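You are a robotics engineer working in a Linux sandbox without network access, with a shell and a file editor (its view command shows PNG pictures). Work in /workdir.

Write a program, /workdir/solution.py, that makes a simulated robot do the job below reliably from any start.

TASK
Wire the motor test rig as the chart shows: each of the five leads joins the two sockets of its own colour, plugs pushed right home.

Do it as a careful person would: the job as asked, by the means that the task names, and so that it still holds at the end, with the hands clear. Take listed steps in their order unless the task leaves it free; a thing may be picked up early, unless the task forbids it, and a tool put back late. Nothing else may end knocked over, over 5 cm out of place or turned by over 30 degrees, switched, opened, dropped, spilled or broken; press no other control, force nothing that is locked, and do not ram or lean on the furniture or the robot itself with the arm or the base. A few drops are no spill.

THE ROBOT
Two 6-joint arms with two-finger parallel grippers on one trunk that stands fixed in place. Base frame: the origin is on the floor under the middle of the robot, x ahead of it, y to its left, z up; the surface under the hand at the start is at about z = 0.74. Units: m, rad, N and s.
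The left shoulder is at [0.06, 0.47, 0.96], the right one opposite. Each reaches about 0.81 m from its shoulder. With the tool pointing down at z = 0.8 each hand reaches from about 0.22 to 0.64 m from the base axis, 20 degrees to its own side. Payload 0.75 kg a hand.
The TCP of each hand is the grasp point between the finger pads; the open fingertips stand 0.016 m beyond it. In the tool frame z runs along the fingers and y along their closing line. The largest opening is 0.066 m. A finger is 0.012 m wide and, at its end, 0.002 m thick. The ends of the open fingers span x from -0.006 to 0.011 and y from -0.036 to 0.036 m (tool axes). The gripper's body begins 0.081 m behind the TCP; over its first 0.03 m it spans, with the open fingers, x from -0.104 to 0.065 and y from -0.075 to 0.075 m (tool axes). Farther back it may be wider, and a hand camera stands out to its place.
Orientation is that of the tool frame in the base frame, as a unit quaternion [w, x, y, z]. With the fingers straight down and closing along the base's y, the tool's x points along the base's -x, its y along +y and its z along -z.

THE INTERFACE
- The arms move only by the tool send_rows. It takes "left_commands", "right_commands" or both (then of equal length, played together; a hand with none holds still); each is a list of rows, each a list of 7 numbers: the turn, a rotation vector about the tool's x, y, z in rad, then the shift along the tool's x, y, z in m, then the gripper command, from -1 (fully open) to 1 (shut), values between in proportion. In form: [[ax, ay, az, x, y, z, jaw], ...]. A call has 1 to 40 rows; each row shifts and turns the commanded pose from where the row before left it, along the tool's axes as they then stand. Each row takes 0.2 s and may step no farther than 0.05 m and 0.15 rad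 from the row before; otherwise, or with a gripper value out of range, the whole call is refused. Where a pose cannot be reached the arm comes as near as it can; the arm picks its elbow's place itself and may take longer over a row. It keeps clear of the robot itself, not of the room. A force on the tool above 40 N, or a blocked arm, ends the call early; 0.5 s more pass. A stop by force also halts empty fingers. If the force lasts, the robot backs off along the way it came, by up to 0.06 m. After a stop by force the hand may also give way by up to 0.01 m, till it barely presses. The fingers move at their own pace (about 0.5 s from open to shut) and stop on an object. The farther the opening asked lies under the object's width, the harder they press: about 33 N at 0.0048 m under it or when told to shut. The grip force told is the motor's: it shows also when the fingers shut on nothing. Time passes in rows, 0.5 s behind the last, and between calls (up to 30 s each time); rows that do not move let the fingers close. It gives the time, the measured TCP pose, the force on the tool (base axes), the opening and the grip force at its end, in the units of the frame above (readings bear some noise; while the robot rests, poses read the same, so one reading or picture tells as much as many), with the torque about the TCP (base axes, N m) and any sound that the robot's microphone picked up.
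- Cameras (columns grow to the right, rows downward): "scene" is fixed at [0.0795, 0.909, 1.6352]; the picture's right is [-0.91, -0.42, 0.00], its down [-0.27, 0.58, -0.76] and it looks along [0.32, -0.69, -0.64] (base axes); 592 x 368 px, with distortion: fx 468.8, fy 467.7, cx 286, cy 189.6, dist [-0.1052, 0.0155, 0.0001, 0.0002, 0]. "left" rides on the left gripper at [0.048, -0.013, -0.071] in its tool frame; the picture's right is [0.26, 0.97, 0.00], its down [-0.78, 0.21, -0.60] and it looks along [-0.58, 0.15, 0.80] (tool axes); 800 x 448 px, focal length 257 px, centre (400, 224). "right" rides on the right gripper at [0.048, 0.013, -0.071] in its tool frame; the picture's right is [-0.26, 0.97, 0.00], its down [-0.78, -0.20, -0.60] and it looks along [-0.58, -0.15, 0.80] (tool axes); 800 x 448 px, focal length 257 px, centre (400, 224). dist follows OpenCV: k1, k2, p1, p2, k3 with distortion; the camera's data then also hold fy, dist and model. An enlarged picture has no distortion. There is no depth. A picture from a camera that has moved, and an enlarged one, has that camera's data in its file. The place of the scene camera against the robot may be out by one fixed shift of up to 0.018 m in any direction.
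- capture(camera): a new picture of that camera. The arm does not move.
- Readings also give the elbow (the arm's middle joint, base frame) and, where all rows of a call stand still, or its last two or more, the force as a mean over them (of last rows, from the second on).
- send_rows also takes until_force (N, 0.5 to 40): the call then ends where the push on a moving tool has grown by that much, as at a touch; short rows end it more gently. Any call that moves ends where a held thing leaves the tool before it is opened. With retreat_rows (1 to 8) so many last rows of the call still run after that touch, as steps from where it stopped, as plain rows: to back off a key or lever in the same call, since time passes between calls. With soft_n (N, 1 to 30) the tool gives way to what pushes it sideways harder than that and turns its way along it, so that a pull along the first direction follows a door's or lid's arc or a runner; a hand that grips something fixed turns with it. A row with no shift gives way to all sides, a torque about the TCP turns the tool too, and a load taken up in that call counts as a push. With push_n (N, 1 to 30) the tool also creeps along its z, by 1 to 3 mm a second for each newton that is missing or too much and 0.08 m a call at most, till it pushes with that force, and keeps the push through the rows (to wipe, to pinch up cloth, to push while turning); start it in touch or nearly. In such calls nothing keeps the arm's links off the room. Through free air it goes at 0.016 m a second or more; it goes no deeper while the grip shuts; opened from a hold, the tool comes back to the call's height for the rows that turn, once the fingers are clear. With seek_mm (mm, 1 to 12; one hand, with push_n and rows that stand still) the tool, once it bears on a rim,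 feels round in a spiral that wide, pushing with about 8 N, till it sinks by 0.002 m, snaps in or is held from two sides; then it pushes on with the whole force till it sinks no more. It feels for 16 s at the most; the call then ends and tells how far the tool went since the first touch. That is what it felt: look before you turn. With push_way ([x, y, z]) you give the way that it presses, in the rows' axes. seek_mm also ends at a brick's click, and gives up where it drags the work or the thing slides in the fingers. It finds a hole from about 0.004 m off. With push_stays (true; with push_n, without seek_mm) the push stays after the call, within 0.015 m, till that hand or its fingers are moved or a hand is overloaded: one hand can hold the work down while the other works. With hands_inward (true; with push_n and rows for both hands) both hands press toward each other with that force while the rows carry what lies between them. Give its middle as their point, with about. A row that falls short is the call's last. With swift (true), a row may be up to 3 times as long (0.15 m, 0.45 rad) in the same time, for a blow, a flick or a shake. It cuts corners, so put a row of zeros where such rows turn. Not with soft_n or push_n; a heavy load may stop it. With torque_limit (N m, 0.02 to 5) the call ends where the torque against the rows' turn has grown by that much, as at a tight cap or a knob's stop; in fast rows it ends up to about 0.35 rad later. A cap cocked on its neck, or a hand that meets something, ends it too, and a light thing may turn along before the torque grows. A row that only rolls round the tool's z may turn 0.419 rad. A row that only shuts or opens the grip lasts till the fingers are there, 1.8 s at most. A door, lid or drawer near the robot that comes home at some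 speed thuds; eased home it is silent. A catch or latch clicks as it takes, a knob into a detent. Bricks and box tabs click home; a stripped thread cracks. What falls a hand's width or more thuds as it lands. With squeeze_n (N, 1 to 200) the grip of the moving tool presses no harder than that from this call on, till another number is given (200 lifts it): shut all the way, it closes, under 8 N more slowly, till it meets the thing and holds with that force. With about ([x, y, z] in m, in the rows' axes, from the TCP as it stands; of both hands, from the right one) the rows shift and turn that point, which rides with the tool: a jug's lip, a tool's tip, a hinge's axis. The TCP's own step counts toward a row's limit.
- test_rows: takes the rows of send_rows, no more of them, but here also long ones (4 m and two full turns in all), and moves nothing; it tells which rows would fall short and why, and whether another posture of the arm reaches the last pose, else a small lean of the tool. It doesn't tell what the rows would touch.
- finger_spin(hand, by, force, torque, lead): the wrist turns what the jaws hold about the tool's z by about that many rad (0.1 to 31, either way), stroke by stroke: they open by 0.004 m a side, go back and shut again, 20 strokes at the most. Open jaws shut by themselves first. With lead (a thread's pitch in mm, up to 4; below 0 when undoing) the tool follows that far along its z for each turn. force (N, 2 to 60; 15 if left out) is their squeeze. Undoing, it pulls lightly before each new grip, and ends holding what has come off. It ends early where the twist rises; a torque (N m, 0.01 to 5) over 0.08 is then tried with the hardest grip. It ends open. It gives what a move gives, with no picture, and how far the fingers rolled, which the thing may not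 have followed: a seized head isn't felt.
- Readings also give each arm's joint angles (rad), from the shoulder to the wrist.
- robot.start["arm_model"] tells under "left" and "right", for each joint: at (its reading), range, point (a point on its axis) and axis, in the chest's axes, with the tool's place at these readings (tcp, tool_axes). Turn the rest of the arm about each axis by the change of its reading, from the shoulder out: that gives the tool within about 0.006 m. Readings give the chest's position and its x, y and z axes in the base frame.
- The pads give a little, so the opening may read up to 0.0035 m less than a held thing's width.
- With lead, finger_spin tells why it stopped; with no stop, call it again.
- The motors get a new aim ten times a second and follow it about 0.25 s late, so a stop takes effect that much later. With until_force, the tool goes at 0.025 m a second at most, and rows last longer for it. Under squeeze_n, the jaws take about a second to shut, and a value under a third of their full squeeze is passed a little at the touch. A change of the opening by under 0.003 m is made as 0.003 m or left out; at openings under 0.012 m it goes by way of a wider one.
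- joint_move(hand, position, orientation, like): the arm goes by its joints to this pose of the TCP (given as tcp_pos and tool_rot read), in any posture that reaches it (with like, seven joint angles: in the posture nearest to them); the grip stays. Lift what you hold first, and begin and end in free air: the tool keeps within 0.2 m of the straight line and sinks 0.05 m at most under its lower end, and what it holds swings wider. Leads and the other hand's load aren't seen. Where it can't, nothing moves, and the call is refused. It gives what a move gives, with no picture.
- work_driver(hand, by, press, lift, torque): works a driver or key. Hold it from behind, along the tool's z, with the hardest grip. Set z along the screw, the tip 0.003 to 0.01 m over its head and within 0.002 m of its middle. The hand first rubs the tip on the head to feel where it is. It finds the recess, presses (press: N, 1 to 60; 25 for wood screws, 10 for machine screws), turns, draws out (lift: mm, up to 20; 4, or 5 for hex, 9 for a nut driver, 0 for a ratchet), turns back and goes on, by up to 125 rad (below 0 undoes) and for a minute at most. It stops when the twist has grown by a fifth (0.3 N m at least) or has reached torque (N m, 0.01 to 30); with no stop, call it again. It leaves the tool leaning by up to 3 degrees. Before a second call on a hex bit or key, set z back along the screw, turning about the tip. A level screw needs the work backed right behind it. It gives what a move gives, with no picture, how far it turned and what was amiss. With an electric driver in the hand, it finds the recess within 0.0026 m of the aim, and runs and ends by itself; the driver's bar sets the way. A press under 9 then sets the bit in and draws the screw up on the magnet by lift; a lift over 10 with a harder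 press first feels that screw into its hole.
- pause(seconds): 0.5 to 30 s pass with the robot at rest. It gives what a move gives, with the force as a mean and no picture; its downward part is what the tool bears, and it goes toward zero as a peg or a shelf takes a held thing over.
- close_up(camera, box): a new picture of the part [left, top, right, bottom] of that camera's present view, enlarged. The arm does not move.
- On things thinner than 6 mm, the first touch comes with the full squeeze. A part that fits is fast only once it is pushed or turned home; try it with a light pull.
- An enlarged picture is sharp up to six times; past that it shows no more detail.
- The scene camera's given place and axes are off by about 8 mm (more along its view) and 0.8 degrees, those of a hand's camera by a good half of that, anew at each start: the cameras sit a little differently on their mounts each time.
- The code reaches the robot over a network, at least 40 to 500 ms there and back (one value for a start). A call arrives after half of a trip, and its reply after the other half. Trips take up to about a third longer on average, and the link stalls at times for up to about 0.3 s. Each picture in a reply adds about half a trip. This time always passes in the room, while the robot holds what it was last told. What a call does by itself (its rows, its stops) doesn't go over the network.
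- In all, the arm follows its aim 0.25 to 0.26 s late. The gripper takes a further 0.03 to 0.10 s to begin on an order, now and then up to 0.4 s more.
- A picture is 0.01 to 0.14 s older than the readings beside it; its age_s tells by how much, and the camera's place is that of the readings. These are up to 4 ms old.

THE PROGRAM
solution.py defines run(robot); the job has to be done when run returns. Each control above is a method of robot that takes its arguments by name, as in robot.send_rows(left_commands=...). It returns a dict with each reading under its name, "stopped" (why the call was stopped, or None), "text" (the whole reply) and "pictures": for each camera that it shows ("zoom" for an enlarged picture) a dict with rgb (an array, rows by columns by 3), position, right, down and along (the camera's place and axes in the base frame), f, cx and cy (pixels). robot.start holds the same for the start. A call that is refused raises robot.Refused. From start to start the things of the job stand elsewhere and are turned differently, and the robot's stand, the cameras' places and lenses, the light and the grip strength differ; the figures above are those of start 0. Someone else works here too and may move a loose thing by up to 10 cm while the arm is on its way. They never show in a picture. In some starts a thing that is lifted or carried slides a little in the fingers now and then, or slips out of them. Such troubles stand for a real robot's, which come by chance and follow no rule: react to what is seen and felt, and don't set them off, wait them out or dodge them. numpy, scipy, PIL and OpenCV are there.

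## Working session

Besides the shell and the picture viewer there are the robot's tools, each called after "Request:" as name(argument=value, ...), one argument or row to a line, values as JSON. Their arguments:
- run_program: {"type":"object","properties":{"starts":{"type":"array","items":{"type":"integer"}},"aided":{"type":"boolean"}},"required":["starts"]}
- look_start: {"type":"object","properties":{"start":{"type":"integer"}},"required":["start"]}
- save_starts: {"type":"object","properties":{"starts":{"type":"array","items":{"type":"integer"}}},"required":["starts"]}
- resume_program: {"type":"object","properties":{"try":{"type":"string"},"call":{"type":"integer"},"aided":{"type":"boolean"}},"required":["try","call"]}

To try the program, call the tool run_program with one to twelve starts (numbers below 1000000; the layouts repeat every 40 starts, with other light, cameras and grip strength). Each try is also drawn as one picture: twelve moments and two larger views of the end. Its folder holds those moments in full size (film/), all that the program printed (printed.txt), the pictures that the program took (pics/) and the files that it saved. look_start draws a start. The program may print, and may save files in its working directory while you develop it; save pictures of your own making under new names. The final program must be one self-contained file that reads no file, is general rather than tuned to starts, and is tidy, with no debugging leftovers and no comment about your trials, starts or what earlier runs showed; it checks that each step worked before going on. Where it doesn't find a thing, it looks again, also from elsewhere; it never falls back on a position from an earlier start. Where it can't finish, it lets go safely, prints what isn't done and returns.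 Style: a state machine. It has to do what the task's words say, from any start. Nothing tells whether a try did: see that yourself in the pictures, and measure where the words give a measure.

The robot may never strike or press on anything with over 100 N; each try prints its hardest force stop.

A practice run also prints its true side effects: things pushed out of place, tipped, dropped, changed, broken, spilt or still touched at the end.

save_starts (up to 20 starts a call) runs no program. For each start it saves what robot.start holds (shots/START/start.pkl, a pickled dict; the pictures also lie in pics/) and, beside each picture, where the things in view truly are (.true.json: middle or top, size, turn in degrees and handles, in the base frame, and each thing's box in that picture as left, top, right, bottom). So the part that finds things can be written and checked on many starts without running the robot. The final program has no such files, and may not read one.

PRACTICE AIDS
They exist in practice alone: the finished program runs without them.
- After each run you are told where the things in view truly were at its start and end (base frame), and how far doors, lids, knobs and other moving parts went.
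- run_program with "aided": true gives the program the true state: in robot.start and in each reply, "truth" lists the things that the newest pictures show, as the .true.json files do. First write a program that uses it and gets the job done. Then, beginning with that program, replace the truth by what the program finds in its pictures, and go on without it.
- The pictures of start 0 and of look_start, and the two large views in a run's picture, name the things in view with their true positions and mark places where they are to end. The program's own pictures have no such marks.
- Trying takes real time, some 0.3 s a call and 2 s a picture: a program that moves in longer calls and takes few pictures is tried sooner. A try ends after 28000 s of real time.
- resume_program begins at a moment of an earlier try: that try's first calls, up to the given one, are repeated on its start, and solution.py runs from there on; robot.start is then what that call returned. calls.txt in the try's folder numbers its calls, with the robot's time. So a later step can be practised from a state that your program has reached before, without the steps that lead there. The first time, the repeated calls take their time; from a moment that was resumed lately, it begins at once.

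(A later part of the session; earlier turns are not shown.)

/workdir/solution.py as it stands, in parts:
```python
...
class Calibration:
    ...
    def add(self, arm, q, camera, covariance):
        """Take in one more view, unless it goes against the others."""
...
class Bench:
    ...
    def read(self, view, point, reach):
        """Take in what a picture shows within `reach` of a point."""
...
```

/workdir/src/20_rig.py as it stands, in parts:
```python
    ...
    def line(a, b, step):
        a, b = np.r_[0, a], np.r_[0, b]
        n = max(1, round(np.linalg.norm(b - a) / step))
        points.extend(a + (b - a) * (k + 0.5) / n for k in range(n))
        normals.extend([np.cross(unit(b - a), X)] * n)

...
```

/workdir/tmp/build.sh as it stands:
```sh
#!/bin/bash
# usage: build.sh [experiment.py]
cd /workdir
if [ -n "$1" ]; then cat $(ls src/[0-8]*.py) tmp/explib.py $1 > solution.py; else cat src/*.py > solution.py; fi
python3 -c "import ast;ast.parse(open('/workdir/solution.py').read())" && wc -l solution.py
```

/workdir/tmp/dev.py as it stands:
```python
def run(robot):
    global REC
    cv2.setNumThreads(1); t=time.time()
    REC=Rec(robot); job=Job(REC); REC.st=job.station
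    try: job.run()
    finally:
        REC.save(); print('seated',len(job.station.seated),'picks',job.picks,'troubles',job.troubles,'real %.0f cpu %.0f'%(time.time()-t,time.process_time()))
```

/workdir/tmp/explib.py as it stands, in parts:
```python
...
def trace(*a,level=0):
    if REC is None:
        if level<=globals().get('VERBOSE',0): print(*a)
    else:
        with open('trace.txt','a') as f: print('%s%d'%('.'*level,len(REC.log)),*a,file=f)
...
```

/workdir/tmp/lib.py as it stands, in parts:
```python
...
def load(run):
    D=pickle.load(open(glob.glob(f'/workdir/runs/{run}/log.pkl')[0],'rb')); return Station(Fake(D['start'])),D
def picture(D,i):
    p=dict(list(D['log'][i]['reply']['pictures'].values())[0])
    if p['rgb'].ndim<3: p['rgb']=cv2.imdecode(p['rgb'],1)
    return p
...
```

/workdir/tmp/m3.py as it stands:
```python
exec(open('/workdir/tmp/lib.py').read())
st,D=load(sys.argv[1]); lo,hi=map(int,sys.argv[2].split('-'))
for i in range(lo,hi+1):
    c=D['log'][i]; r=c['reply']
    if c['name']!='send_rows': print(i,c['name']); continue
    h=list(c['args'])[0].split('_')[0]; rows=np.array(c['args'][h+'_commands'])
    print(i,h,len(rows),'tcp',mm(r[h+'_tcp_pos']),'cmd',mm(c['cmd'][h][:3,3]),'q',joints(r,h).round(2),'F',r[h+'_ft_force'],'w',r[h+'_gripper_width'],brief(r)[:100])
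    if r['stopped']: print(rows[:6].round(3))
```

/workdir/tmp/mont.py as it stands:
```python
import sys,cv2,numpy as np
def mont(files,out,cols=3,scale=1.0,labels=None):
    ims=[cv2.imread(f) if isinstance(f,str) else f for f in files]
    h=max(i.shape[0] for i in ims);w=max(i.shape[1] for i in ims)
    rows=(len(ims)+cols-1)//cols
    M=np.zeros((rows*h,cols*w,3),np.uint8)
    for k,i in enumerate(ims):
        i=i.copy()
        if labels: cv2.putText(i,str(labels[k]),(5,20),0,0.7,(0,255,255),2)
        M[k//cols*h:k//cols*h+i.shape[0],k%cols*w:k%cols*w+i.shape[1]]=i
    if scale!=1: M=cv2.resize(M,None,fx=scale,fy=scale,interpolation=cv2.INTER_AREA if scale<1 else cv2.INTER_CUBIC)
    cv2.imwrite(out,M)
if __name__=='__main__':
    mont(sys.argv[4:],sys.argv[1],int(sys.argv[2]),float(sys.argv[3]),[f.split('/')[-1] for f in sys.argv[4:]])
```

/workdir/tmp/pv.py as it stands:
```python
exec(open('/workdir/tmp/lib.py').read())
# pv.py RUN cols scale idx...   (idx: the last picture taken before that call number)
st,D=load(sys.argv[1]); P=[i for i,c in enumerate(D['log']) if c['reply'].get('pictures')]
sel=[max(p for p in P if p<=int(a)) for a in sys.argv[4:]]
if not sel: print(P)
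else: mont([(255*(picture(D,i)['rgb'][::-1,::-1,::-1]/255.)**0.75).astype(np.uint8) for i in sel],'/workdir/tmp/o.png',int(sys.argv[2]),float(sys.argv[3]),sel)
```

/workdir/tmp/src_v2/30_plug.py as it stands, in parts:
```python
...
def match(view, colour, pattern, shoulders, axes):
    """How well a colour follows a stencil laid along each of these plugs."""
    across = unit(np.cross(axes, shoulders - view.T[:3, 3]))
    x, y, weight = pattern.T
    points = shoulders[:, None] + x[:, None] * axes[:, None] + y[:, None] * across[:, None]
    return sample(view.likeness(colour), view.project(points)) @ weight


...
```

View /workdir/tmp/o.png

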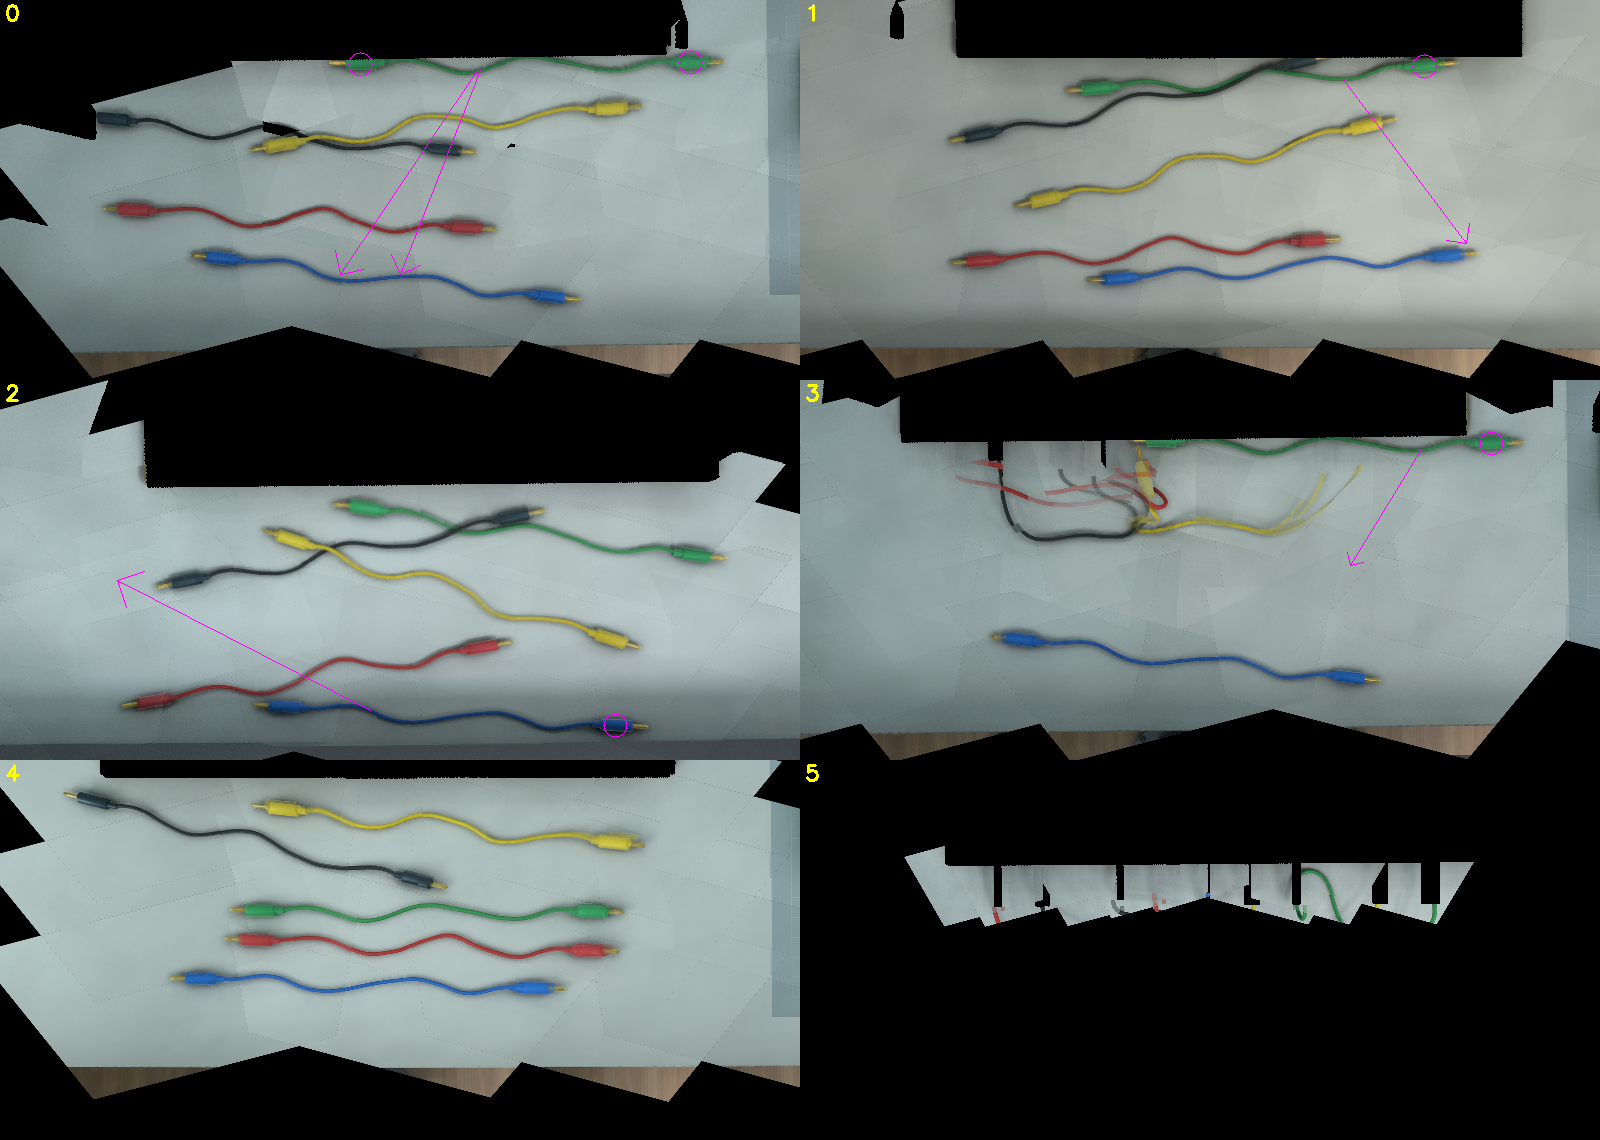

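```bash
cd /workdir && tmp/build.sh tmp/dev.py && cat > tmp/names.py <<'E'
import ast,builtins,sys
src=open('/workdir/solution.py').read(); t=ast.parse(src)
defined=set(dir(builtins))
for n in ast.walk(t):
    if isinstance(n,(ast.FunctionDef,ast.ClassDef)): defined.add(n.name)
    if isinstance(n,ast.arg): defined.add(n.arg)
    if isinstance(n,ast.Name) and isinstance(n.ctx,ast.Store): defined.add(n.id)
    if isinstance(n,ast.alias): defined.add((n.asname or n.name).split('.')[0])
    if isinstance(n,ast.ExceptHandler) and n.name: defined.add(n.name)
print('undefined',{n.id for n in ast.walk(t) if isinstance(n,ast.Name)}-defined)
used={n.id for n in ast.walk(t) if isinstance(n,ast.Name) and isinstance(n.ctx,ast.Load)}|{n.attr for n in ast.walk(t) if isinstance(n,ast.Attribute) and isinstance(n.ctx,ast.Load)}
print('unused',(defined|{n.attr for n in ast.walk(t) if isinstance(n,ast.Attribute)})-set(dir(builtins))-used)
attrs={n.attr for n in ast.walk(t) if isinstance(n,ast.Attribute) and isinstance(n.ctx,ast.Store)}|defined
own=('self','station','bench','planner','arm','plug','option')
print('attrs',{n.attr for n in ast.walk(t) if isinstance(n,ast.Attribute) and (getattr(n.value,'id',None) in own or getattr(n.value,'attr',None) in own)}-attrs)
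E
python3 tmp/names.py
```

```text
1897 solution.py
undefined set()
unused {'reading_pose', '__init__', '__getattr__', 'true_plugs', 'least_squares'}
attrs set()
```

Request:
run_program(
  starts=[1,2,3,27,7,11,28,12],
  aided=true,
)

```text
start 1: the program ran to its end; ended at 985 s after 532 calls; force stops 0; side effects: none; picture: runs/017_start1/film.png
truly, at the start (base frame, m): blue lead middle [0.282, -0.1, 0.742]; blue plug middle [0.269, 0.068, 0.745], turned 5.0 degrees; blue plug middle [0.294, -0.269, 0.745], turned 4.0 degrees; red lead middle [0.298, 0.036, 0.742]; red plug middle [0.287, 0.205, 0.745], turned 178.0 degrees; red plug middle [0.308, -0.133, 0.745], turned 6.0 degrees; green lead middle [0.47, -0.08, 0.742]; green plug middle [0.459, 0.089, 0.745], turned -178.0 degrees; green plug middle [0.483, -0.248, 0.745], turned 4.0 degrees; black lead middle [0.447, 0.04, 0.743]; black plug middle [0.412, 0.206, 0.745], turned -173.0 degrees; black plug middle [0.487, -0.124, 0.746], turned -77.0 degrees; yellow lead middle [0.385, -0.023, 0.742]; yellow plug middle [0.348, 0.141, 0.745], turned -169.0 degrees; yellow plug middle [0.424, -0.188, 0.745], turned 14.0 degrees
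truly, at the end (base frame, m): blue lead middle [0.426, -0.163, 0.776]; blue plug middle [0.484, -0.035, 0.778], turned 93.0 degrees; blue plug middle [0.484, -0.286, 0.778], turned 90.0 degrees; red lead middle [0.4, 0.089, 0.765]; red plug middle [0.484, 0.171, 0.778], turned -88.0 degrees; red plug middle [0.484, 0.007, 0.778], turned 89.0 degrees; green lead middle [0.403, -0.161, 0.761]; green plug middle [0.484, -0.117, 0.778], turned -101.0 degrees; green plug middle [0.484, -0.245, 0.778], turned -81.0 degrees; black lead middle [0.395, 0.092, 0.761]; black plug middle [0.484, 0.13, 0.778], turned -87.0 degrees; black plug middle [0.484, 0.047, 0.778], turned -91.0 degrees; yellow lead middle [0.398, -0.136, 0.759]; yellow plug middle [0.484, -0.076, 0.778], turned 93.0 degrees; yellow plug middle [0.484, -0.204, 0.778], turned 84.0 degrees; scrap tray middle [0.45, -0.525, 0.751], turned -90.0 degrees
seated 10 picks 12 troubles 0 real 1016 cpu 27

start 2: the program ran to its end; ended at 706 s after 465 calls; force stops 0; side effects: none; picture: runs/017_start2/film.png
truly, at the start (base frame, m): blue lead middle [0.334, 0.013, 0.742]; blue plug middle [0.339, 0.182, 0.745], turned -1.0 degrees; blue plug middle [0.329, -0.156, 0.745], turned 75.0 degrees; red lead middle [0.372, -0.042, 0.742]; red plug middle [0.378, 0.127, 0.745], turned 172.0 degrees; red plug middle [0.366, -0.211, 0.745], turned 0.0 degrees; green lead middle [0.406, -0.046, 0.742]; green plug middle [0.407, 0.122, 0.745], turned 180.0 degrees; green plug middle [0.405, -0.215, 0.745], turned 1.0 degrees; black lead middle [0.476, 0.125, 0.742]; black plug middle [0.517, 0.288, 0.745], turned 165.0 degrees; black plug middle [0.436, -0.04, 0.745], turned -13.0 degrees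; yellow lead middle [0.491, -0.068, 0.742]; yellow plug middle [0.509, 0.1, 0.745], turned 172.0 degrees; yellow plug middle [0.474, -0.236, 0.745], turned -5.0 degrees
truly, at the end (base frame, m): blue lead middle [0.476, -0.113, 0.774]; blue plug middle [0.534, 0.015, 0.778], turned 92.0 degrees; blue plug middle [0.534, -0.236, 0.778], turned -86.0 degrees; red lead middle [0.449, 0.139, 0.766]; red plug middle [0.534, 0.221, 0.778], turned -37.0 degrees; red plug middle [0.533, 0.056, 0.778], turned 89.0 degrees; green lead middle [0.447, -0.13, 0.762]; green plug middle [0.534, -0.067, 0.778], turned 90.0 degrees; green plug middle [0.534, -0.195, 0.778], turned 171.0 degrees; black lead middle [0.446, 0.139, 0.76]; black plug middle [0.534, 0.18, 0.778], turned 90.0 degrees; black plug middle [0.534, 0.097, 0.778], turned 89.0 degrees; yellow lead middle [0.448, -0.09, 0.757]; yellow plug middle [0.534, -0.026, 0.778], turned -91.0 degrees; yellow plug middle [0.534, -0.154, 0.778], turned 102.0 degrees; clutch nut middle [0.36, -0.57, 0.746], turned -90.0 degrees
seated 10 picks 11 troubles 0 real 811 cpu 21

start 3: the program ran to its end; ended at 1045 s after 576 calls; force stops 1, the hardest at 40 N; side effects: none; picture: runs/017_start3/film.png
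truly, at the start (base frame, m): blue lead middle [0.271, -0.007, 0.742]; blue plug middle [0.293, 0.161, 0.745], turned -7.0 degrees; blue plug middle [0.25, -0.174, 0.745], turned -72.0 degrees; red lead middle [0.331, 0.078, 0.742]; red plug middle [0.342, 0.247, 0.745], turned 170.0 degrees; red plug middle [0.32, -0.091, 0.745], turned -2.0 degrees; green lead middle [0.483, -0.15, 0.742]; green plug middle [0.485, 0.019, 0.745], turned 180.0 degrees; green plug middle [0.482, -0.319, 0.745], turned 1.0 degrees; black lead middle [0.415, 0.098, 0.742]; black plug middle [0.432, 0.266, 0.745], turned 176.0 degrees; black plug middle [0.398, -0.071, 0.745], turned -1.0 degrees; yellow lead middle [0.423, -0.068, 0.743]; yellow plug middle [0.404, 0.1, 0.746], turned -71.0 degrees; yellow plug middle [0.438, -0.237, 0.745], turned 13.0 degrees; wiring chart middle [0.695, -0.018, 0.873], turned -89.0 degrees
truly, at the end (base frame, m): blue lead middle [0.426, -0.113, 0.775]; blue plug middle [0.484, 0.015, 0.778], turned 93.0 degrees; blue plug middle [0.484, -0.236, 0.778], turned -94.0 degrees; red lead middle [0.4, 0.139, 0.764]; red plug middle [0.484, 0.221, 0.778], turned 88.0 degrees; red plug middle [0.484, 0.056, 0.778], turned 87.0 degrees; green lead middle [0.401, -0.122, 0.762]; green plug middle [0.484, -0.067, 0.778], turned -90.0 degrees; green plug middle [0.484, -0.195, 0.778], turned -90.0 degrees; black lead middle [0.397, 0.137, 0.76]; black plug middle [0.483, 0.18, 0.778], turned 89.0 degrees; black plug middle [0.484, 0.097, 0.778], turned -67.0 degrees; yellow lead middle [0.4, -0.077, 0.76]; yellow plug middle [0.484, -0.026, 0.778], turned -90.0 degrees; yellow plug middle [0.483, -0.154, 0.778], turned -93.0 degrees; clutch nut middle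 [0.31, -0.57, 0.746], turned -90.0 degrees
carry: stopped in row 18 (left hand): the force on the tool passed its limit at 40 N (the readings are from after the stop); the commanded pose is now the measured one
seated 10 picks 15 troubles 1 real 1191 cpu 32

start 27: the program ran to its end; ended at 783 s after 495 calls; force stops 0; side effects: none; picture: runs/017_start27/film.png
truly, at the start (base frame, m): blue lead middle [0.209, -0.076, 0.742]; blue plug middle [0.198, -0.245, 0.745], turned -4.0 degrees; red lead middle [0.251, 0.056, 0.742]; red plug middle [0.278, -0.111, 0.745], turned 11.0 degrees; green lead middle [0.391, -0.156, 0.742]; green plug middle [0.417, 0.011, 0.745], turned 173.0 degrees; green plug middle [0.366, -0.323, 0.745], turned -6.0 degrees; black lead middle [0.375, 0.022, 0.743]; black plug middle [0.344, 0.188, 0.745], turned -170.0 degrees; black plug middle [0.407, -0.144, 0.746], turned -79.0 degrees; yellow lead middle [0.335, -0.078, 0.743]; yellow plug middle [0.387, 0.082, 0.746], turned -101.0 degrees; yellow plug middle [0.283, -0.239, 0.745], turned -16.0 degrees; wiring chart middle [0.645, -0.086, 0.873], turned -90.0 degrees
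truly, at the end (base frame, m): blue lead middle [0.378, -0.16, 0.777]; blue plug middle [0.434, -0.035, 0.778], turned 89.0 degrees; blue plug middle [0.434, -0.286, 0.778], turned -89.0 degrees; red lead middle [0.363, 0.064, 0.764]; red plug middle [0.434, 0.171, 0.778], turned -112.0 degrees; red plug middle [0.434, 0.006, 0.778], turned -90.0 degrees; green lead middle [0.347, -0.182, 0.76]; green plug middle [0.434, -0.117, 0.778], turned 90.0 degrees; green plug middle [0.434, -0.245, 0.778], turned 88.0 degrees; black lead middle [0.369, 0.046, 0.763]; black plug middle [0.434, 0.129, 0.778], turned -90.0 degrees; black plug middle [0.434, 0.047, 0.778], turned -89.0 degrees; yellow lead middle [0.377, -0.094, 0.77]; yellow plug middle [0.434, -0.076, 0.778], turned 10.0 degrees; yellow plug middle [0.434, -0.204, 0.778], turned -85.0 degrees; scrap tray middle [0.4, -0.525, 0.751], turned -90.0 degrees
seated 10 picks 12 troubles 0 real 945 cpu 27

start 7: the program ran to its end; ended at 888 s after 559 calls; force stops 0; side effects: none; picture: runs/017_start7/film.png
truly, at the start (base frame, m): blue lead middle [0.324, -0.194, 0.742]; blue plug middle [0.292, -0.028, 0.745], turned -1.0 degrees; blue plug middle [0.356, -0.359, 0.745], turned -6.0 degrees; red lead middle [0.343, -0.118, 0.743]; red plug middle [0.378, 0.047, 0.745], turned 172.0 degrees; red plug middle [0.308, -0.283, 0.745], turned -21.0 degrees; green lead middle [0.468, -0.172, 0.743]; green plug middle [0.523, -0.012, 0.746], turned -96.0 degrees; green plug middle [0.414, -0.332, 0.745], turned -10.0 degrees; black lead middle [0.435, -0.081, 0.742]; black plug middle [0.445, 0.087, 0.745], turned 175.0 degrees; black plug middle [0.414, -0.249, 0.745], turned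 -9.0 degrees; yellow lead middle [0.503, -0.088, 0.742]; yellow plug middle [0.52, 0.08, 0.745], turned 172.0 degrees; yellow plug middle [0.488, -0.256, 0.745], turned 55.0 degrees; wiring chart middle [0.744, -0.118, 0.873], turned -89.0 degrees
truly, at the end (base frame, m): blue lead middle [0.474, -0.21, 0.774]; blue plug middle [0.534, -0.085, 0.778], turned 91.0 degrees; blue plug middle [0.534, -0.336, 0.778], turned 90.0 degrees; red lead middle [0.451, 0.036, 0.767]; red plug middle [0.534, 0.12, 0.778], turned 94.0 degrees; red plug middle [0.534, -0.044, 0.778], turned 91.0 degrees; green lead middle [0.447, -0.227, 0.762]; green plug middle [0.534, -0.167, 0.778], turned 88.0 degrees; green plug middle [0.534, -0.295, 0.778], turned 91.0 degrees; black lead middle [0.452, 0.057, 0.762]; black plug middle [0.534, 0.08, 0.778], turned -89.0 degrees; black plug middle [0.534, -0.003, 0.778], turned -90.0 degrees; yellow lead middle [0.448, -0.184, 0.758]; yellow plug middle [0.534, -0.126, 0.778], turned 87.0 degrees; yellow plug middle [0.534, -0.254, 0.778], turned 95.0 degrees; clutch nut middle [0.36, -0.67, 0.746], turned -90.0 degrees
seated 10 picks 14 troubles 0 real 1026 cpu 28

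start 11: the program ran to its end; ended at 1112 s after 761 calls; force stops 1, the hardest at 40 N; side effects: none; picture: runs/017_start11/film.png
truly, at the start (base frame, m): blue lead middle [0.248, -0.048, 0.742]; blue plug middle [0.256, 0.121, 0.745], turned -2.0 degrees; blue plug middle [0.241, -0.217, 0.745], turned 44.0 degrees; red lead middle [0.318, -0.109, 0.742]; red plug middle [0.315, 0.06, 0.745], turned 175.0 degrees; red plug middle [0.32, -0.278, 0.745], turned 3.0 degrees; green lead middle [0.467, -0.015, 0.742]; green plug middle [0.459, 0.154, 0.745], turned -177.0 degrees; green plug middle [0.476, -0.184, 0.745], turned 11.0 degrees; black lead middle [0.399, -0.071, 0.742]; black plug middle [0.396, 0.097, 0.745], turned -180.0 degrees; black plug middle [0.403, -0.24, 0.745], turned 2.0 degrees; yellow lead middle [0.463, -0.091, 0.743]; yellow plug middle [0.472, 0.079, 0.745], turned -8.0 degrees; yellow plug middle [0.475, -0.259, 0.745], turned 149.0 degrees; wiring chart middle [0.696, -0.098, 0.873], turned -89.0 degrees
truly, at the end (base frame, m): blue lead middle [0.426, -0.163, 0.777]; blue plug middle [0.484, -0.035, 0.778], turned 90.0 degrees; blue plug middle [0.484, -0.286, 0.778], turned -43.0 degrees; red lead middle [0.4, 0.089, 0.765]; red plug middle [0.484, 0.171, 0.778], turned -6.0 degrees; red plug middle [0.484, 0.006, 0.778], turned 88.0 degrees; green lead middle [0.394, -0.177, 0.769]; green plug middle [0.484, -0.117, 0.778], turned -90.0 degrees; green plug middle [0.484, -0.245, 0.778], turned -90.0 degrees; black lead middle [0.399, 0.085, 0.759]; black plug middle [0.484, 0.129, 0.778], turned -85.0 degrees; black plug middle [0.484, 0.047, 0.778], turned -90.0 degrees; yellow lead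 middle [0.425, -0.178, 0.77]; yellow plug middle [0.484, -0.076, 0.778], turned 90.0 degrees; yellow plug middle [0.483, -0.204, 0.778], turned -91.0 degrees; scrap tray middle [0.45, -0.525, 0.751], turned -90.0 degrees
push: stopped in row 4 (right hand): the force on the tool passed its limit at 40 N (the readings are from after the stop); the commanded pose is now the measured one
seated 10 picks 20 troubles 0 real 1377 cpu 34

start 28: the program ran to its end; ended at 806 s after 539 calls; force stops 0; side effects: none; picture: runs/017_start28/film.png
truly, at the start (base frame, m): blue lead middle [0.348, -0.118, 0.742]; blue plug middle [0.34, 0.051, 0.745], turned 4.0 degrees; blue plug middle [0.357, -0.286, 0.745], turned 3.0 degrees; red lead middle [0.5, 0.083, 0.743]; red plug middle [0.524, 0.249, 0.745], turned 49.0 degrees; red plug middle [0.491, -0.087, 0.745], turned -1.0 degrees; green lead middle [0.525, 0.008, 0.742]; green plug middle [0.521, 0.177, 0.746], turned 100.0 degrees; green plug middle [0.531, -0.161, 0.745], turned 32.0 degrees; black lead middle [0.412, 0.071, 0.742]; black plug middle [0.401, 0.24, 0.745], turned -177.0 degrees; black plug middle [0.425, -0.097, 0.745], turned 5.0 degrees; yellow lead middle [0.479, -0.026, 0.742]; yellow plug middle [0.476, 0.143, 0.745], turned 180.0 degrees; yellow plug middle [0.482, -0.195, 0.745], turned 2.0 degrees; wiring chart middle [0.745, -0.01, 0.873], turned -90.0 degrees
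truly, at the end (base frame, m): blue lead middle [0.476, -0.113, 0.774]; blue plug middle [0.534, 0.015, 0.778], turned 92.0 degrees; blue plug middle [0.534, -0.236, 0.778], turned 111.0 degrees; red lead middle [0.45, 0.137, 0.764]; red plug middle [0.534, 0.221, 0.778], turned 90.0 degrees; red plug middle [0.534, 0.056, 0.778], turned 88.0 degrees; green lead middle [0.448, -0.125, 0.761]; green plug middle [0.534, -0.067, 0.778], turned -90.0 degrees; green plug middle [0.534, -0.195, 0.778], turned -90.0 degrees; black lead middle [0.445, 0.135, 0.76]; black plug middle [0.534, 0.18, 0.778], turned -60.0 degrees; black plug middle [0.534, 0.097, 0.778], turned 89.0 degrees; yellow lead middle [0.458, -0.102, 0.758]; yellow plug middle [0.534, -0.026, 0.778], turned 91.0 degrees; yellow plug middle [0.534, -0.154, 0.778], turned 96.0 degrees; clutch nut middle [0.36, -0.57, 0.746], turned -90.0 degrees
seated 10 picks 14 troubles 0 real 959 cpu 29

start 12: the program ran to its end; ended at 668 s after 441 calls; force stops 0; side effects: none; picture: runs/017_start12/film.png
truly, at the start (base frame, m): blue lead middle [0.302, 0.027, 0.744]; blue plug middle [0.377, 0.176, 0.746], turned -45.0 degrees; blue plug middle [0.277, -0.137, 0.745], turned 180.0 degrees; red lead middle [0.349, 0.225, 0.742]; red plug middle [0.368, 0.393, 0.745], turned 174.0 degrees; red plug middle [0.33, 0.057, 0.745], turned 29.0 degrees; green lead middle [0.31, 0.115, 0.742]; green plug middle [0.277, 0.281, 0.745], turned -167.0 degrees; green plug middle [0.345, -0.05, 0.745], turned 11.0 degrees; black lead middle [0.375, 0.091, 0.742]; black plug middle [0.356, 0.259, 0.745], turned -169.0 degrees; black plug middle [0.396, -0.077, 0.745], turned -22.0 degrees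; yellow lead middle [0.434, 0.051, 0.742]; yellow plug middle [0.428, 0.219, 0.745], turned -179.0 degrees; yellow plug middle [0.442, -0.118, 0.745], turned 3.0 degrees
truly, at the end (base frame, m): blue lead middle [0.426, -0.012, 0.773]; blue plug middle [0.484, 0.115, 0.778], turned -90.0 degrees; blue plug middle [0.484, -0.136, 0.778], turned -90.0 degrees; red lead middle [0.4, 0.238, 0.768]; red plug middle [0.484, 0.321, 0.778], turned 90.0 degrees; red plug middle [0.484, 0.156, 0.778], turned 90.0 degrees; green lead middle [0.396, -0.026, 0.762]; green plug middle [0.484, 0.033, 0.778], turned -91.0 degrees; green plug middle [0.484, -0.095, 0.778], turned -90.0 degrees; black lead middle [0.398, 0.223, 0.759]; black plug middle [0.484, 0.28, 0.778], turned -92.0 degrees; black plug middle [0.484, 0.197, 0.778], turned -87.0 degrees; yellow lead middle [0.399, 0.014, 0.76]; yellow plug middle [0.484, 0.074, 0.778], turned -90.0 degrees; yellow plug middle [0.484, -0.054, 0.778], turned -90.0 degrees; clutch nut middle [0.31, -0.47, 0.746], turned -90.0 degrees
seated 10 picks 11 troubles 0 real 794 cpu 20
```

```bash
cd /workdir; cat > tmp/ev.py <<'E'
import sys,re,glob
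# compact event list: clean pick+seat cycles are shortened
for run in sys.argv[1:]:
  for d in sorted(glob.glob('/workdir/runs/'+run)):
    L=[re.sub(r'\s+',' ',re.sub(r'\[[^\]]*\]','',l)).strip() for l in open(d+'/trace.txt') if not l.startswith('.')]
    L=[l for l in L if not re.match(r'\d+ (sight|survey|scan)',l)]
    groups=[]
    for l in L:
        if re.match(r'\d+ (take|fetch [a-z]+ [0-9N]|search|END)',l) and 'fetch cost' not in l or not groups: groups.append([l])
        else: groups[-1].append(l)
    out=[]
    for g in groups:
        kinds=[l.split()[1] for l in g]; w=g[0].split()
        core=[k for k in kinds if k!='socket']
        if core==['take','grip','line','in','push'] and 'NO SNAP' not in ' '.join(g) and all(float(l.split()[2])+float(l.split()[3])>1.2 and float(l.split()[5])<2 for l in g if l.split()[1]=='socket'): out.append(w[2][:3]+w[7])
        elif core==['search']: out.append('s')
        else:
            s=[]
            for l in g:
                w=l.split(); k=w[1]
                if k=='line': s.append('line(p%s %s tip %s)'%(w[7],w[8],','.join(w[-3:])) if abs(int(w[7]))>6 or float(w[8])<0.6 else 'line')
                elif k=='in': s.append('in')
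                elif k=='MISS': s.append('MISS')
                elif k=='push': s.append('push' if 'NO SNAP' not in l else 'NOSNAP(%s)'%w[-3])
                elif k=='socket':
                    if not(float(w[2])+float(w[3])>1.2 and float(w[5])<2): s.append(l)
                elif k=='STOP': s.append(w[0]+' STOP '+(' '.join(w[2:]).split('|')[-1])[:90])
                else: s.append(l if k in('take','fetch','search','END') and 'cost' not in l else ' '.join(w[1:]))
            out.append('\n  '+'; '.join(s)+'\n  ')
    print('==',d.split('/')[-1],re.sub(r'\n\s*\n','\n',' '.join(out)).rstrip())
E
python3 tmp/ev.py '017_*'
```

```text
== 017_start1 s 
  97 fetch black None; fetch cost 3.1 least 2.7 24; pinch left 425.6 109.2 heading -87 tilt 15 off -0.6 0.6 -1.7 w 0.0022 to 276.8 248.4; drawn w 0.0022
   s gre6 s gre8 yel7 yel5 blu9 blu4 bla1 
  379 fetch black 352.0 -32.1; fetch cost 1.5 least 1.5 22; pinch left 316.0 93.1 heading 44 tilt 15 off 0.0 0.5 -0.3 w 0.0011 to 338.7 166.8; drawn w 0.0011
   s bla2 red0 red3 
  532 END picks 12 troubles 0
== 017_start11 
  50 take green 461.1 150.1 94 -> 6 left 12 -8 relay; grip 19 off 1.7 -1.5 1.9 w 0.01; lay 303.6 0.0 0
  68 take yellow 474.6 75.3 88 -> 5 right 22 -24; grip 19 off -0.5 1.8 3.0 w 0.0105; line; in; NOSNAP(22.3); 103 socket 1.0 0.9 10.0 9.8; push
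   gre6 
  162 take black 405.7 -238.6 -81 -> 2 right 27 0; grip 19 off -2.6 -3.1 0.7 w 0.01; line; MISS; line; MISS; line; MISS; line; in; 236 STOP  stopped in row 4 (right hand): the force on the tool passed its limit at 40 N (the readin; NOSNAP(11.3); push
  252 fetch yellow 477.4 -281.8; fetch cost 0.8 least 0.6 20; pinch right 447.4 -244.9 heading -33 tilt 15 off 1.1 -0.4 -2.7 w 0.0024 to 372.1 -198.0; drawn w 0.0024
   s 
  270 take green 471.8 -187.7 -20 -> 8 right 22 0; gone
   s 
  275 take green 471.8 -187.3 -20 -> 8 right 27 0; gone
   s 
  280 take green 471.8 -187.2 -20 -> 8 right 17 0; gone
   s 
  285 fetch green 471.8 -187.3; fetch cost 0.6 least 0.6 18; pinch right 437.4 -176.3 heading -24 tilt 15 off 0.2 -1.7 -3.1 w 0.0022 to 372.5 -167.3; drawn w 0.0022
   s yel7 
  336 take green 414.7 -193.0 -21 -> 8 right 22 0; grip 23 off -0.2 0.1 0.2 w 0.01; line; MISS; line(p-0 0.38 tip -18.0,0.8,1.8); MISS; line(p-0 0.38 tip -18.3,-0.2,-0.0); MISS; line(p-0 0.35 tip -19.3,-0.7,0.9); MISS; line(p-0 0.36 tip -18.5,-0.5,1.1); MISS; line(p15 0.45 tip -20.0,-1.0,10.2); lay 387.5 -229.4 -45
   bla1 
  478 take green 405.9 -242.0 -47 -> 8 right 12 0; grip 23 off 0.5 0.1 1.0 w 0.01; line(p0 0.38 tip -19.1,-0.3,1.4); in; NOSNAP(24.5); 509 socket -0.19 0.0 -2.0 -2.0; 512 socket -0.11 0.09 -1.0 -1.7; 515 socket 0.33 0.09 9.0 10.0
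   s 
  517 fetch green 472.7 -259.3; fetch cost 0.8 least 0.8 19; pinch right 417.7 -223.8 heading -43 tilt 15 off 2.4 0.1 -1.4 w 0.0024 to 370.6 -167.4; drawn w 0.0024
   s gre8 red0 s red3 
  651 take blue 245.1 -213.0 -92 -> 9 right 22 -8; grip 19 off -0.8 -0.6 0.0 w 0.01; line(p8 0.93 tip -19.5,-0.4,4.9); line; in; push
   s blu4 
  761 END picks 20 troubles 0
== 017_start12 yel5 bla2 yel7 
  155 fetch red 327.6 61.0; fetch cost 1.1 least 1.0 19; pinch left 329.0 141.5 heading 83 tilt 15 off -0.1 -0.6 -2.6 w 0.0017 to 332.8 230.7; drawn w 0.0017
   s gre6 gre8 blu4 bla1 blu9 red0 red3 
  441 END picks 11 troubles 0
== 017_start2 bla1 yel7 gre8 
  152 fetch yellow 495.9 87.7; fetch cost 500.0 least 1000.0 0
   gre6 yel5 
  229 fetch black 421.7 -78.7; fetch cost 1.2 least 0.8 23; pinch left 404.9 7.1 heading -85 tilt 28 off 1.1 1.1 -1.0 w 0.0016 to 407.6 94.7; drawn w 0.0016
   s bla2 blu9 s blu4 red0 s red3 
  465 END picks 11 troubles 0
== 017_start27 s 
  66 fetch blue 205.3 -235.1; fetch cost 7.2 least 4.0 24; pinch right 216.5 -100.4 heading 146 tilt 28 off -1.0 -0.1 -2.4 w 0.002 to 318.6 -366.6; drawn w 0.002
   s gre8 yel5 
  162 fetch green 421.9 9.1; fetch cost 2.0 least 1.7 21; pinch right 388.6 -99.3 heading 76 tilt 15 off 0.9 -0.8 -1.2 w 0.0023 to 350.3 -362.7; drawn w 0.0023
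   s bla2 bla1 blu9 s red3 s gre6 yel7 red0 blu4 
  495 END picks 12 troubles 0
== 017_start28 
  55 fetch green 526.3 -157.1; fetch cost 5.8 least 1.5 24; pinch right 523.0 -105.3 heading -20 tilt 28 off 1.3 1.3 -1.9 w 0.0022 to 350.2 -264.9; drawn w 0.002
   s yel7 red0 
  151 take green 385.8 -301.6 -48 -> 8 right 22 0; grip 19 off -2.3 -1.0 0.3 w 0.0098; line; MISS; line; MISS; line; in; push
   bla1 blu9 bla2 
  315 fetch yellow 469.3 129.9; fetch cost 5.7 least 4.3 17; pinch right 466.4 -118.0 heading -28 tilt 28 off 0.3 2.0 1.4 w 0.0003 to 471.2 -205.2
  333 fetch yellow 469.3 126.1; fetch cost 5.4 least 4.9 21; pinch right 447.8 -90.0 heading 78 tilt 15 off -0.3 0.5 1.3 w 0.0017 to 441.4 -170.1; drawn w 0.0017
   s gre6 
  388 fetch red 473.4 -55.2; fetch cost 2.1 least 0.7 23; pinch left 466.6 -15.8 heading -71 tilt 28 off -1.4 -0.3 -1.8 w 0.002 to 410.9 64.4; drawn w 0.002
   s yel5 red3 blu4 
  539 END picks 14 troubles 0
== 017_start3 
  52 fetch green 485.3 19.5; fetch cost 6.2 least 1.3 24; pinch right 480.3 -67.6 heading 23 tilt 28 off 2.5 -0.4 -1.6 w 0.001 to 276.1 39.9; drawn w 0.001
   s 
  77 take black 429.6 265.1 85 -> 1 left 17 -8; grip 19 off -0.2 0.2 2.5 w 0.0099; line(p13 0.94 tip -20.5,-0.3,5.4); line; in; push
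   gre6 yel7 blu9 
  222 take red 339.6 244.6 87 -> 0 left 22 0; grip 19 off -1.1 0.7 1.3 w 0.0098; line; MISS; line; in; push
   s s 
  295 fetch green 446.3 -157.0; fetch cost 1.1 least 1.1 21; pinch right 358.7 -124.2 heading 154 tilt 15 off 0.1 -0.7 -2.5 w 0.0018 to 300.7 -48.5; drawn w 0.0018
   s 
  311 take black 398.2 -69.4 -85 -> 2 left 27 8; grip 19 off 0.2 0.4 1.1 w 0.0098; 321 STOP  stopped in row 18 (left hand): the force on the tool passed its limit at 40 N (the readin
   s 
  331 take yellow 351.9 126.5 118 -> 5 left 22 8; grip 27 off 0.2 0.5 1.6 w 0.0098; line(p9 0.53 tip -20.7,2.1,6.2); line; in; push
   bla2 s 
  404 fetch green 384.1 87.2; fetch cost 3.8 least 1.4 6; pinch left 427.6 102.4 heading 30 tilt 28 off -1.4 0.6 -2.9 w 0.0005 to 306.0 39.6
  424 take green 383.3 75.4 -143 -> 8 left 12 0 relay; grip 19 off 1.8 -0.5 0.5 w 0.0102; lay 304.6 -69.4 -45
   gre8 red3 blu4 
  576 END picks 15 troubles 1
== 017_start7 gre6 yel7 s yel5 
  169 fetch black 405.0 -249.4; fetch cost 1.8 least 1.8 22; pinch right 434.7 -100.7 heading 66 tilt 15 off 0.6 -0.5 -0.4 w 0.0022 to 319.0 -6.0; drawn w 0.0022
   s gre8 blu9 blu4 bla1 
  325 fetch black 401.2 -153.1; fetch cost 2.2 least 1.5 21; pinch left 413.4 47.4 heading -98 tilt 28 off 2.2 -1.7 1.8 w 0.0006 to 436.5 139.1
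  343 fetch black 400.3 -153.7; fetch cost 2.3 least 1.5 21; pinch left 411.9 17.7 heading -99 tilt 28 off 1.6 -2.7 2.0 w 0.0016 to 436.4 109.1; drawn w 0.0014
   s 
  379 fetch red 444.9 -216.2; fetch cost 1.8 least 1.8 20; pinch right 417.6 -79.9 heading 98 tilt 15 off 0.9 0.1 -0.9 w 0.0014 to 255.9 -35.3; drawn w 0.0014
   s bla2 
  432 take red 355.8 95.2 34 -> 0 left 22 0; grip 19 off -0.0 1.3 1.3 w 0.0098; line; MISS; line; MISS; line; in; push
   red3 
  559 END picks 14 troubles 0
```

```bash
cd /workdir && grep -v '^\.' runs/017_start11/trace.txt | sed -n '/^68 take/,/^1[0-9]* take/p;/^336 take/,/lay/p;/^478 take/,/search/p' | grep -v sight | cut -c1-140; python3 tmp/pv.py 017_start11 3 0.66 83 340 350 365 492 509
```

```text
68 take yellow 474.6 75.3 88 -> 5 right 22 -24  [0.21 0.23 0.19 0.18]
77   grip 19 [0.   0.   0.   0.04] off -0.5 1.8 3.0 w 0.0105
84   line held -1.1 -0.7 0.0 pitch -2 0.89 roll 0 tip -20.8 0.8 -0.8
90   in -3.4 0.8 -0.3 |-0.3 0.1 -1.0 |-0.0 0.9 -2.2 |3.0 0.2 -1.4
99   push 3.5/23 4.1/27 4.3/18 5.7/19 7.8/25 y16.7/20 Y20.3/23 Z22.6/24 NO SNAP 22.3 -0.1 -0.3
103 socket 1.0 0.9 10.0 9.8
119   push 7.1/16 7.8/23 8.3/19 8.8/22 9.3/24 y11.0/22 Y11.0/27 Z11.1/22 p15.3/17 snap 15.0 0.3 0.4
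123 socket 0.97 0.82 1.0 1.0
128 take green 308.4 10.4 12 -> 6 right 22 0  [0.   0.   0.01 0.  ]
336 take green 414.7 -193.0 -21 -> 8 right 22 0  [0. 0. 0. 0.]
344   grip 23 [0. 0. 0. 0.] off -0.2 0.1 0.2 w 0.01
351   line held -1.5 -0.1 3.0 pitch -4 0.6 roll -8 tip -19.1 -0.7 2.4
361   MISS -4.0 0.8 -0.9 |-3.0 1.2 -1.0 |-2.9 1.5 -1.3 |-2.8 1.7 -2.1 |-2.6 1.4 -2.9 |1.8 0.4 -2.1
368   line held 0.0 0.0 0.0 pitch -0 0.38 roll -8 tip -18.0 0.8 1.8
376   MISS -4.5 0.5 -0.1 |-2.3 0.1 -1.6 |-1.8 0.2 -1.7 |-1.2 0.2 -1.6 |-0.9 0.4 -1.7 |-0.7 0.4 -1.6
383   line held 0.0 0.0 0.0 pitch -0 0.38 roll -8 tip -18.3 -0.2 -0.0
392   MISS -4.4 0.7 1.4 |-3.0 0.3 -1.1 |-1.1 -0.0 -1.9 |-0.4 0.2 -1.6 |-0.1 0.2 -1.7 |0.7 0.2 -1.8
399   line held 0.0 0.0 0.0 pitch -0 0.35 roll -8 tip -19.3 -0.7 0.9
409   MISS -4.1 1.2 -2.6 |-3.9 1.3 -2.8 |-3.4 0.8 -3.7 |-0.9 0.4 -4.4 |-0.3 0.1 -5.3 |-0.2 0.1 -5.5
416   line held 0.0 0.0 0.0 pitch -0 0.36 roll -8 tip -18.5 -0.5 1.1
426   MISS -4.0 2.8 -1.2 |-4.0 2.7 -1.2 |-4.0 3.0 -2.6 |-3.8 3.1 -3.0 |-3.3 3.1 -3.3 |-3.1 3.0 -4.7
433   line held -1.1 -0.3 5.8 pitch 15 0.45 roll -8 tip -20.0 -1.0 10.2
434 lay 387.5 -229.4 -45
478 take green 405.9 -242.0 -47 -> 8 right 12 0  [0.1  0.18 0.12 0.27]
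486   grip 23 [0.06 0.01 0.15 0.07] off 0.5 0.1 1.0 w 0.01
492   line held 0.0 0.0 0.0 pitch 0 0.38 roll 0 tip -19.1 -0.3 1.4
497   in -4.1 -0.1 0.4 |0.3 0.5 -0.1 |3.9 -0.7 0.8
505   push 4.6/18 4.7/20 4.9/25 5.4/30 5.8/28 p15.5/11 y25.2/20 NO SNAP 24.5 -3.4 2.0
509 socket -0.19 0.0 -2.0 -2.0
512 socket -0.11 0.09 -1.0 -1.7
515 socket 0.33 0.09 9.0 10.0
515 search green
```

View /workdir/tmp/o.png

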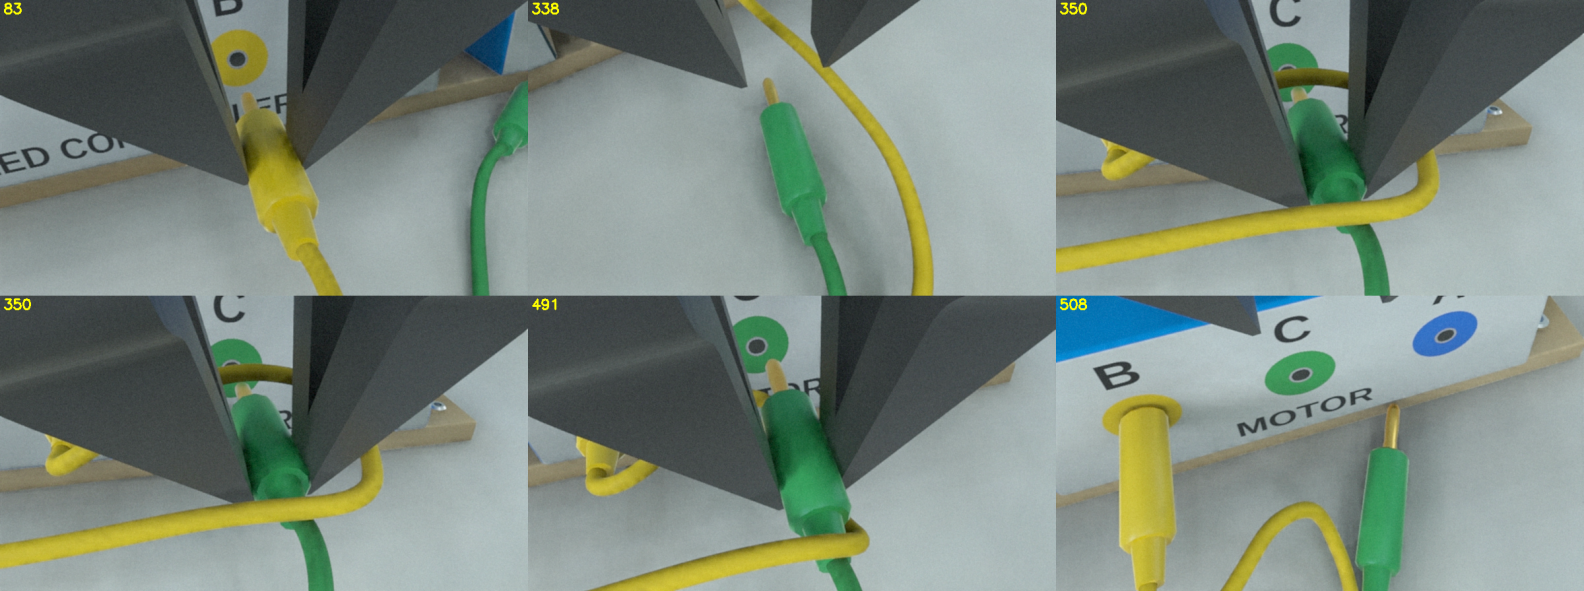

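```bash
cd /workdir && python3 tmp/m3.py 017_start3 318-324 | cut -c1-170; grep -A12 '^152 fetch' runs/017_start2/trace.txt | cut -c1-100; python3 - <<'E'
exec(open('/workdir/tmp/lib.py').read())
ims=[]
for run,idx in (('017_start3',(308,310,313,328)),('017_start2',(151,153))):
    st,D=load(run); P=[i for i,c in enumerate(D['log']) if c['reply'].get('pictures')]
    for a in idx:
        i=max(p for p in P if p<=a); ims.append((255*(picture(D,i)['rgb'][::-1,::-1,::-1]/255.)**0.75).astype(np.uint8)); print(run,i)
mont(ims,'tmp/o.png',3,0.66,range(6))
E
```

```text
318 left 2 tcp 389.7 -73.0 758.7 cmd 385.2 -74.6 753.5 q [ 1.    0.96  1.14  0.15  0.54 -0.68] F [-2.9, 4.8, 8.4] w 0.0179 
319 left 4 tcp 389.6 -73.5 758.2 cmd 385.2 -74.6 753.5 q [ 1.    0.96  1.14  0.15  0.54 -0.68] F [-4.3, 7.9, 6.6] w 0.0098 
320 left 5 tcp 388.8 -70.5 806.9 cmd 390.4 -73.9 825.2 q [ 1.    0.87  1.13  0.12  0.67 -0.64] F [4.5, -6.6, -5.4] w 0.0098 
321 left 18 tcp 376.1 34.0 832.3 cmd 405.1 88.5 826.5 q [ 1.07  0.59  1.59 -0.61  0.66  1.34] F [1.4, -6.2, -3.7] w 0.0098 stops so far: 1, the hardest at 40 N | stopped 
[[ 0.01   0.026  0.006  0.003 -0.001 -0.002  1.   ]
 [-0.018  0.029 -0.091  0.009  0.002 -0.004  1.   ]
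 [-0.021  0.026 -0.091  0.009  0.002 -0.004  1.   ]
 [-0.024  0.023 -0.09   0.009  0.003 -0.004  1.   ]
 [-0.026  0.02  -0.09   0.008  0.004 -0.003  1.   ]
 [-0.028  0.017 -0.089  0.008  0.005 -0.003  1.   ]]
322 left 4 tcp 380.2 36.5 794.9 cmd 374.8 33.9 787.6 q [ 1.06  0.66  1.6  -0.68  0.58  1.42] F [0.6, -3.8, 3.1] w 0.0098 stops so far: 1, the hardest at 40 N
323 left 2 tcp 379.4 36.5 775.5 cmd 368.6 31.6 767.2 q [ 1.06  0.7   1.61 -0.72  0.55  1.48] F [2.7, -4.8, 3.5] w 0.0098 stops so far: 1, the hardest at 40 N
324 left 2 tcp 375.1 35.6 766.3 cmd 365.7 30.5 758.6 q [ 1.07  0.72  1.61 -0.72  0.54  1.48] F [-0.6, 0.6, 3.5] w 0.0098 stops so far: 1, the hardest at 40 N
152 fetch yellow 495.9 87.7
.154   saw yellow 500.2 93.7 58 0.81
160   fetch cost 500.0 least 1000.0 0
.160 CHOOSE
.160 TAKE
160 take green 390.8 60.7 90 -> 6 right 27 -8  [0.12 0.12 0.12 0.11]
.164   saw green 388.7 60.0 90 1.05
169   grip 19 [0. 0. 0. 0.] off -0.8 -2.2 2.1 w 0.0099
.169 LIFT
.170 CARRY
.172 LINE_UP
175 sight -0.5 0.3 -1.9 -0.4 0.8 0.1
.176    merit 0.59
017_start3 296
017_start3 310
017_start3 310
017_start3 314
017_start2 151
017_start2 153
```

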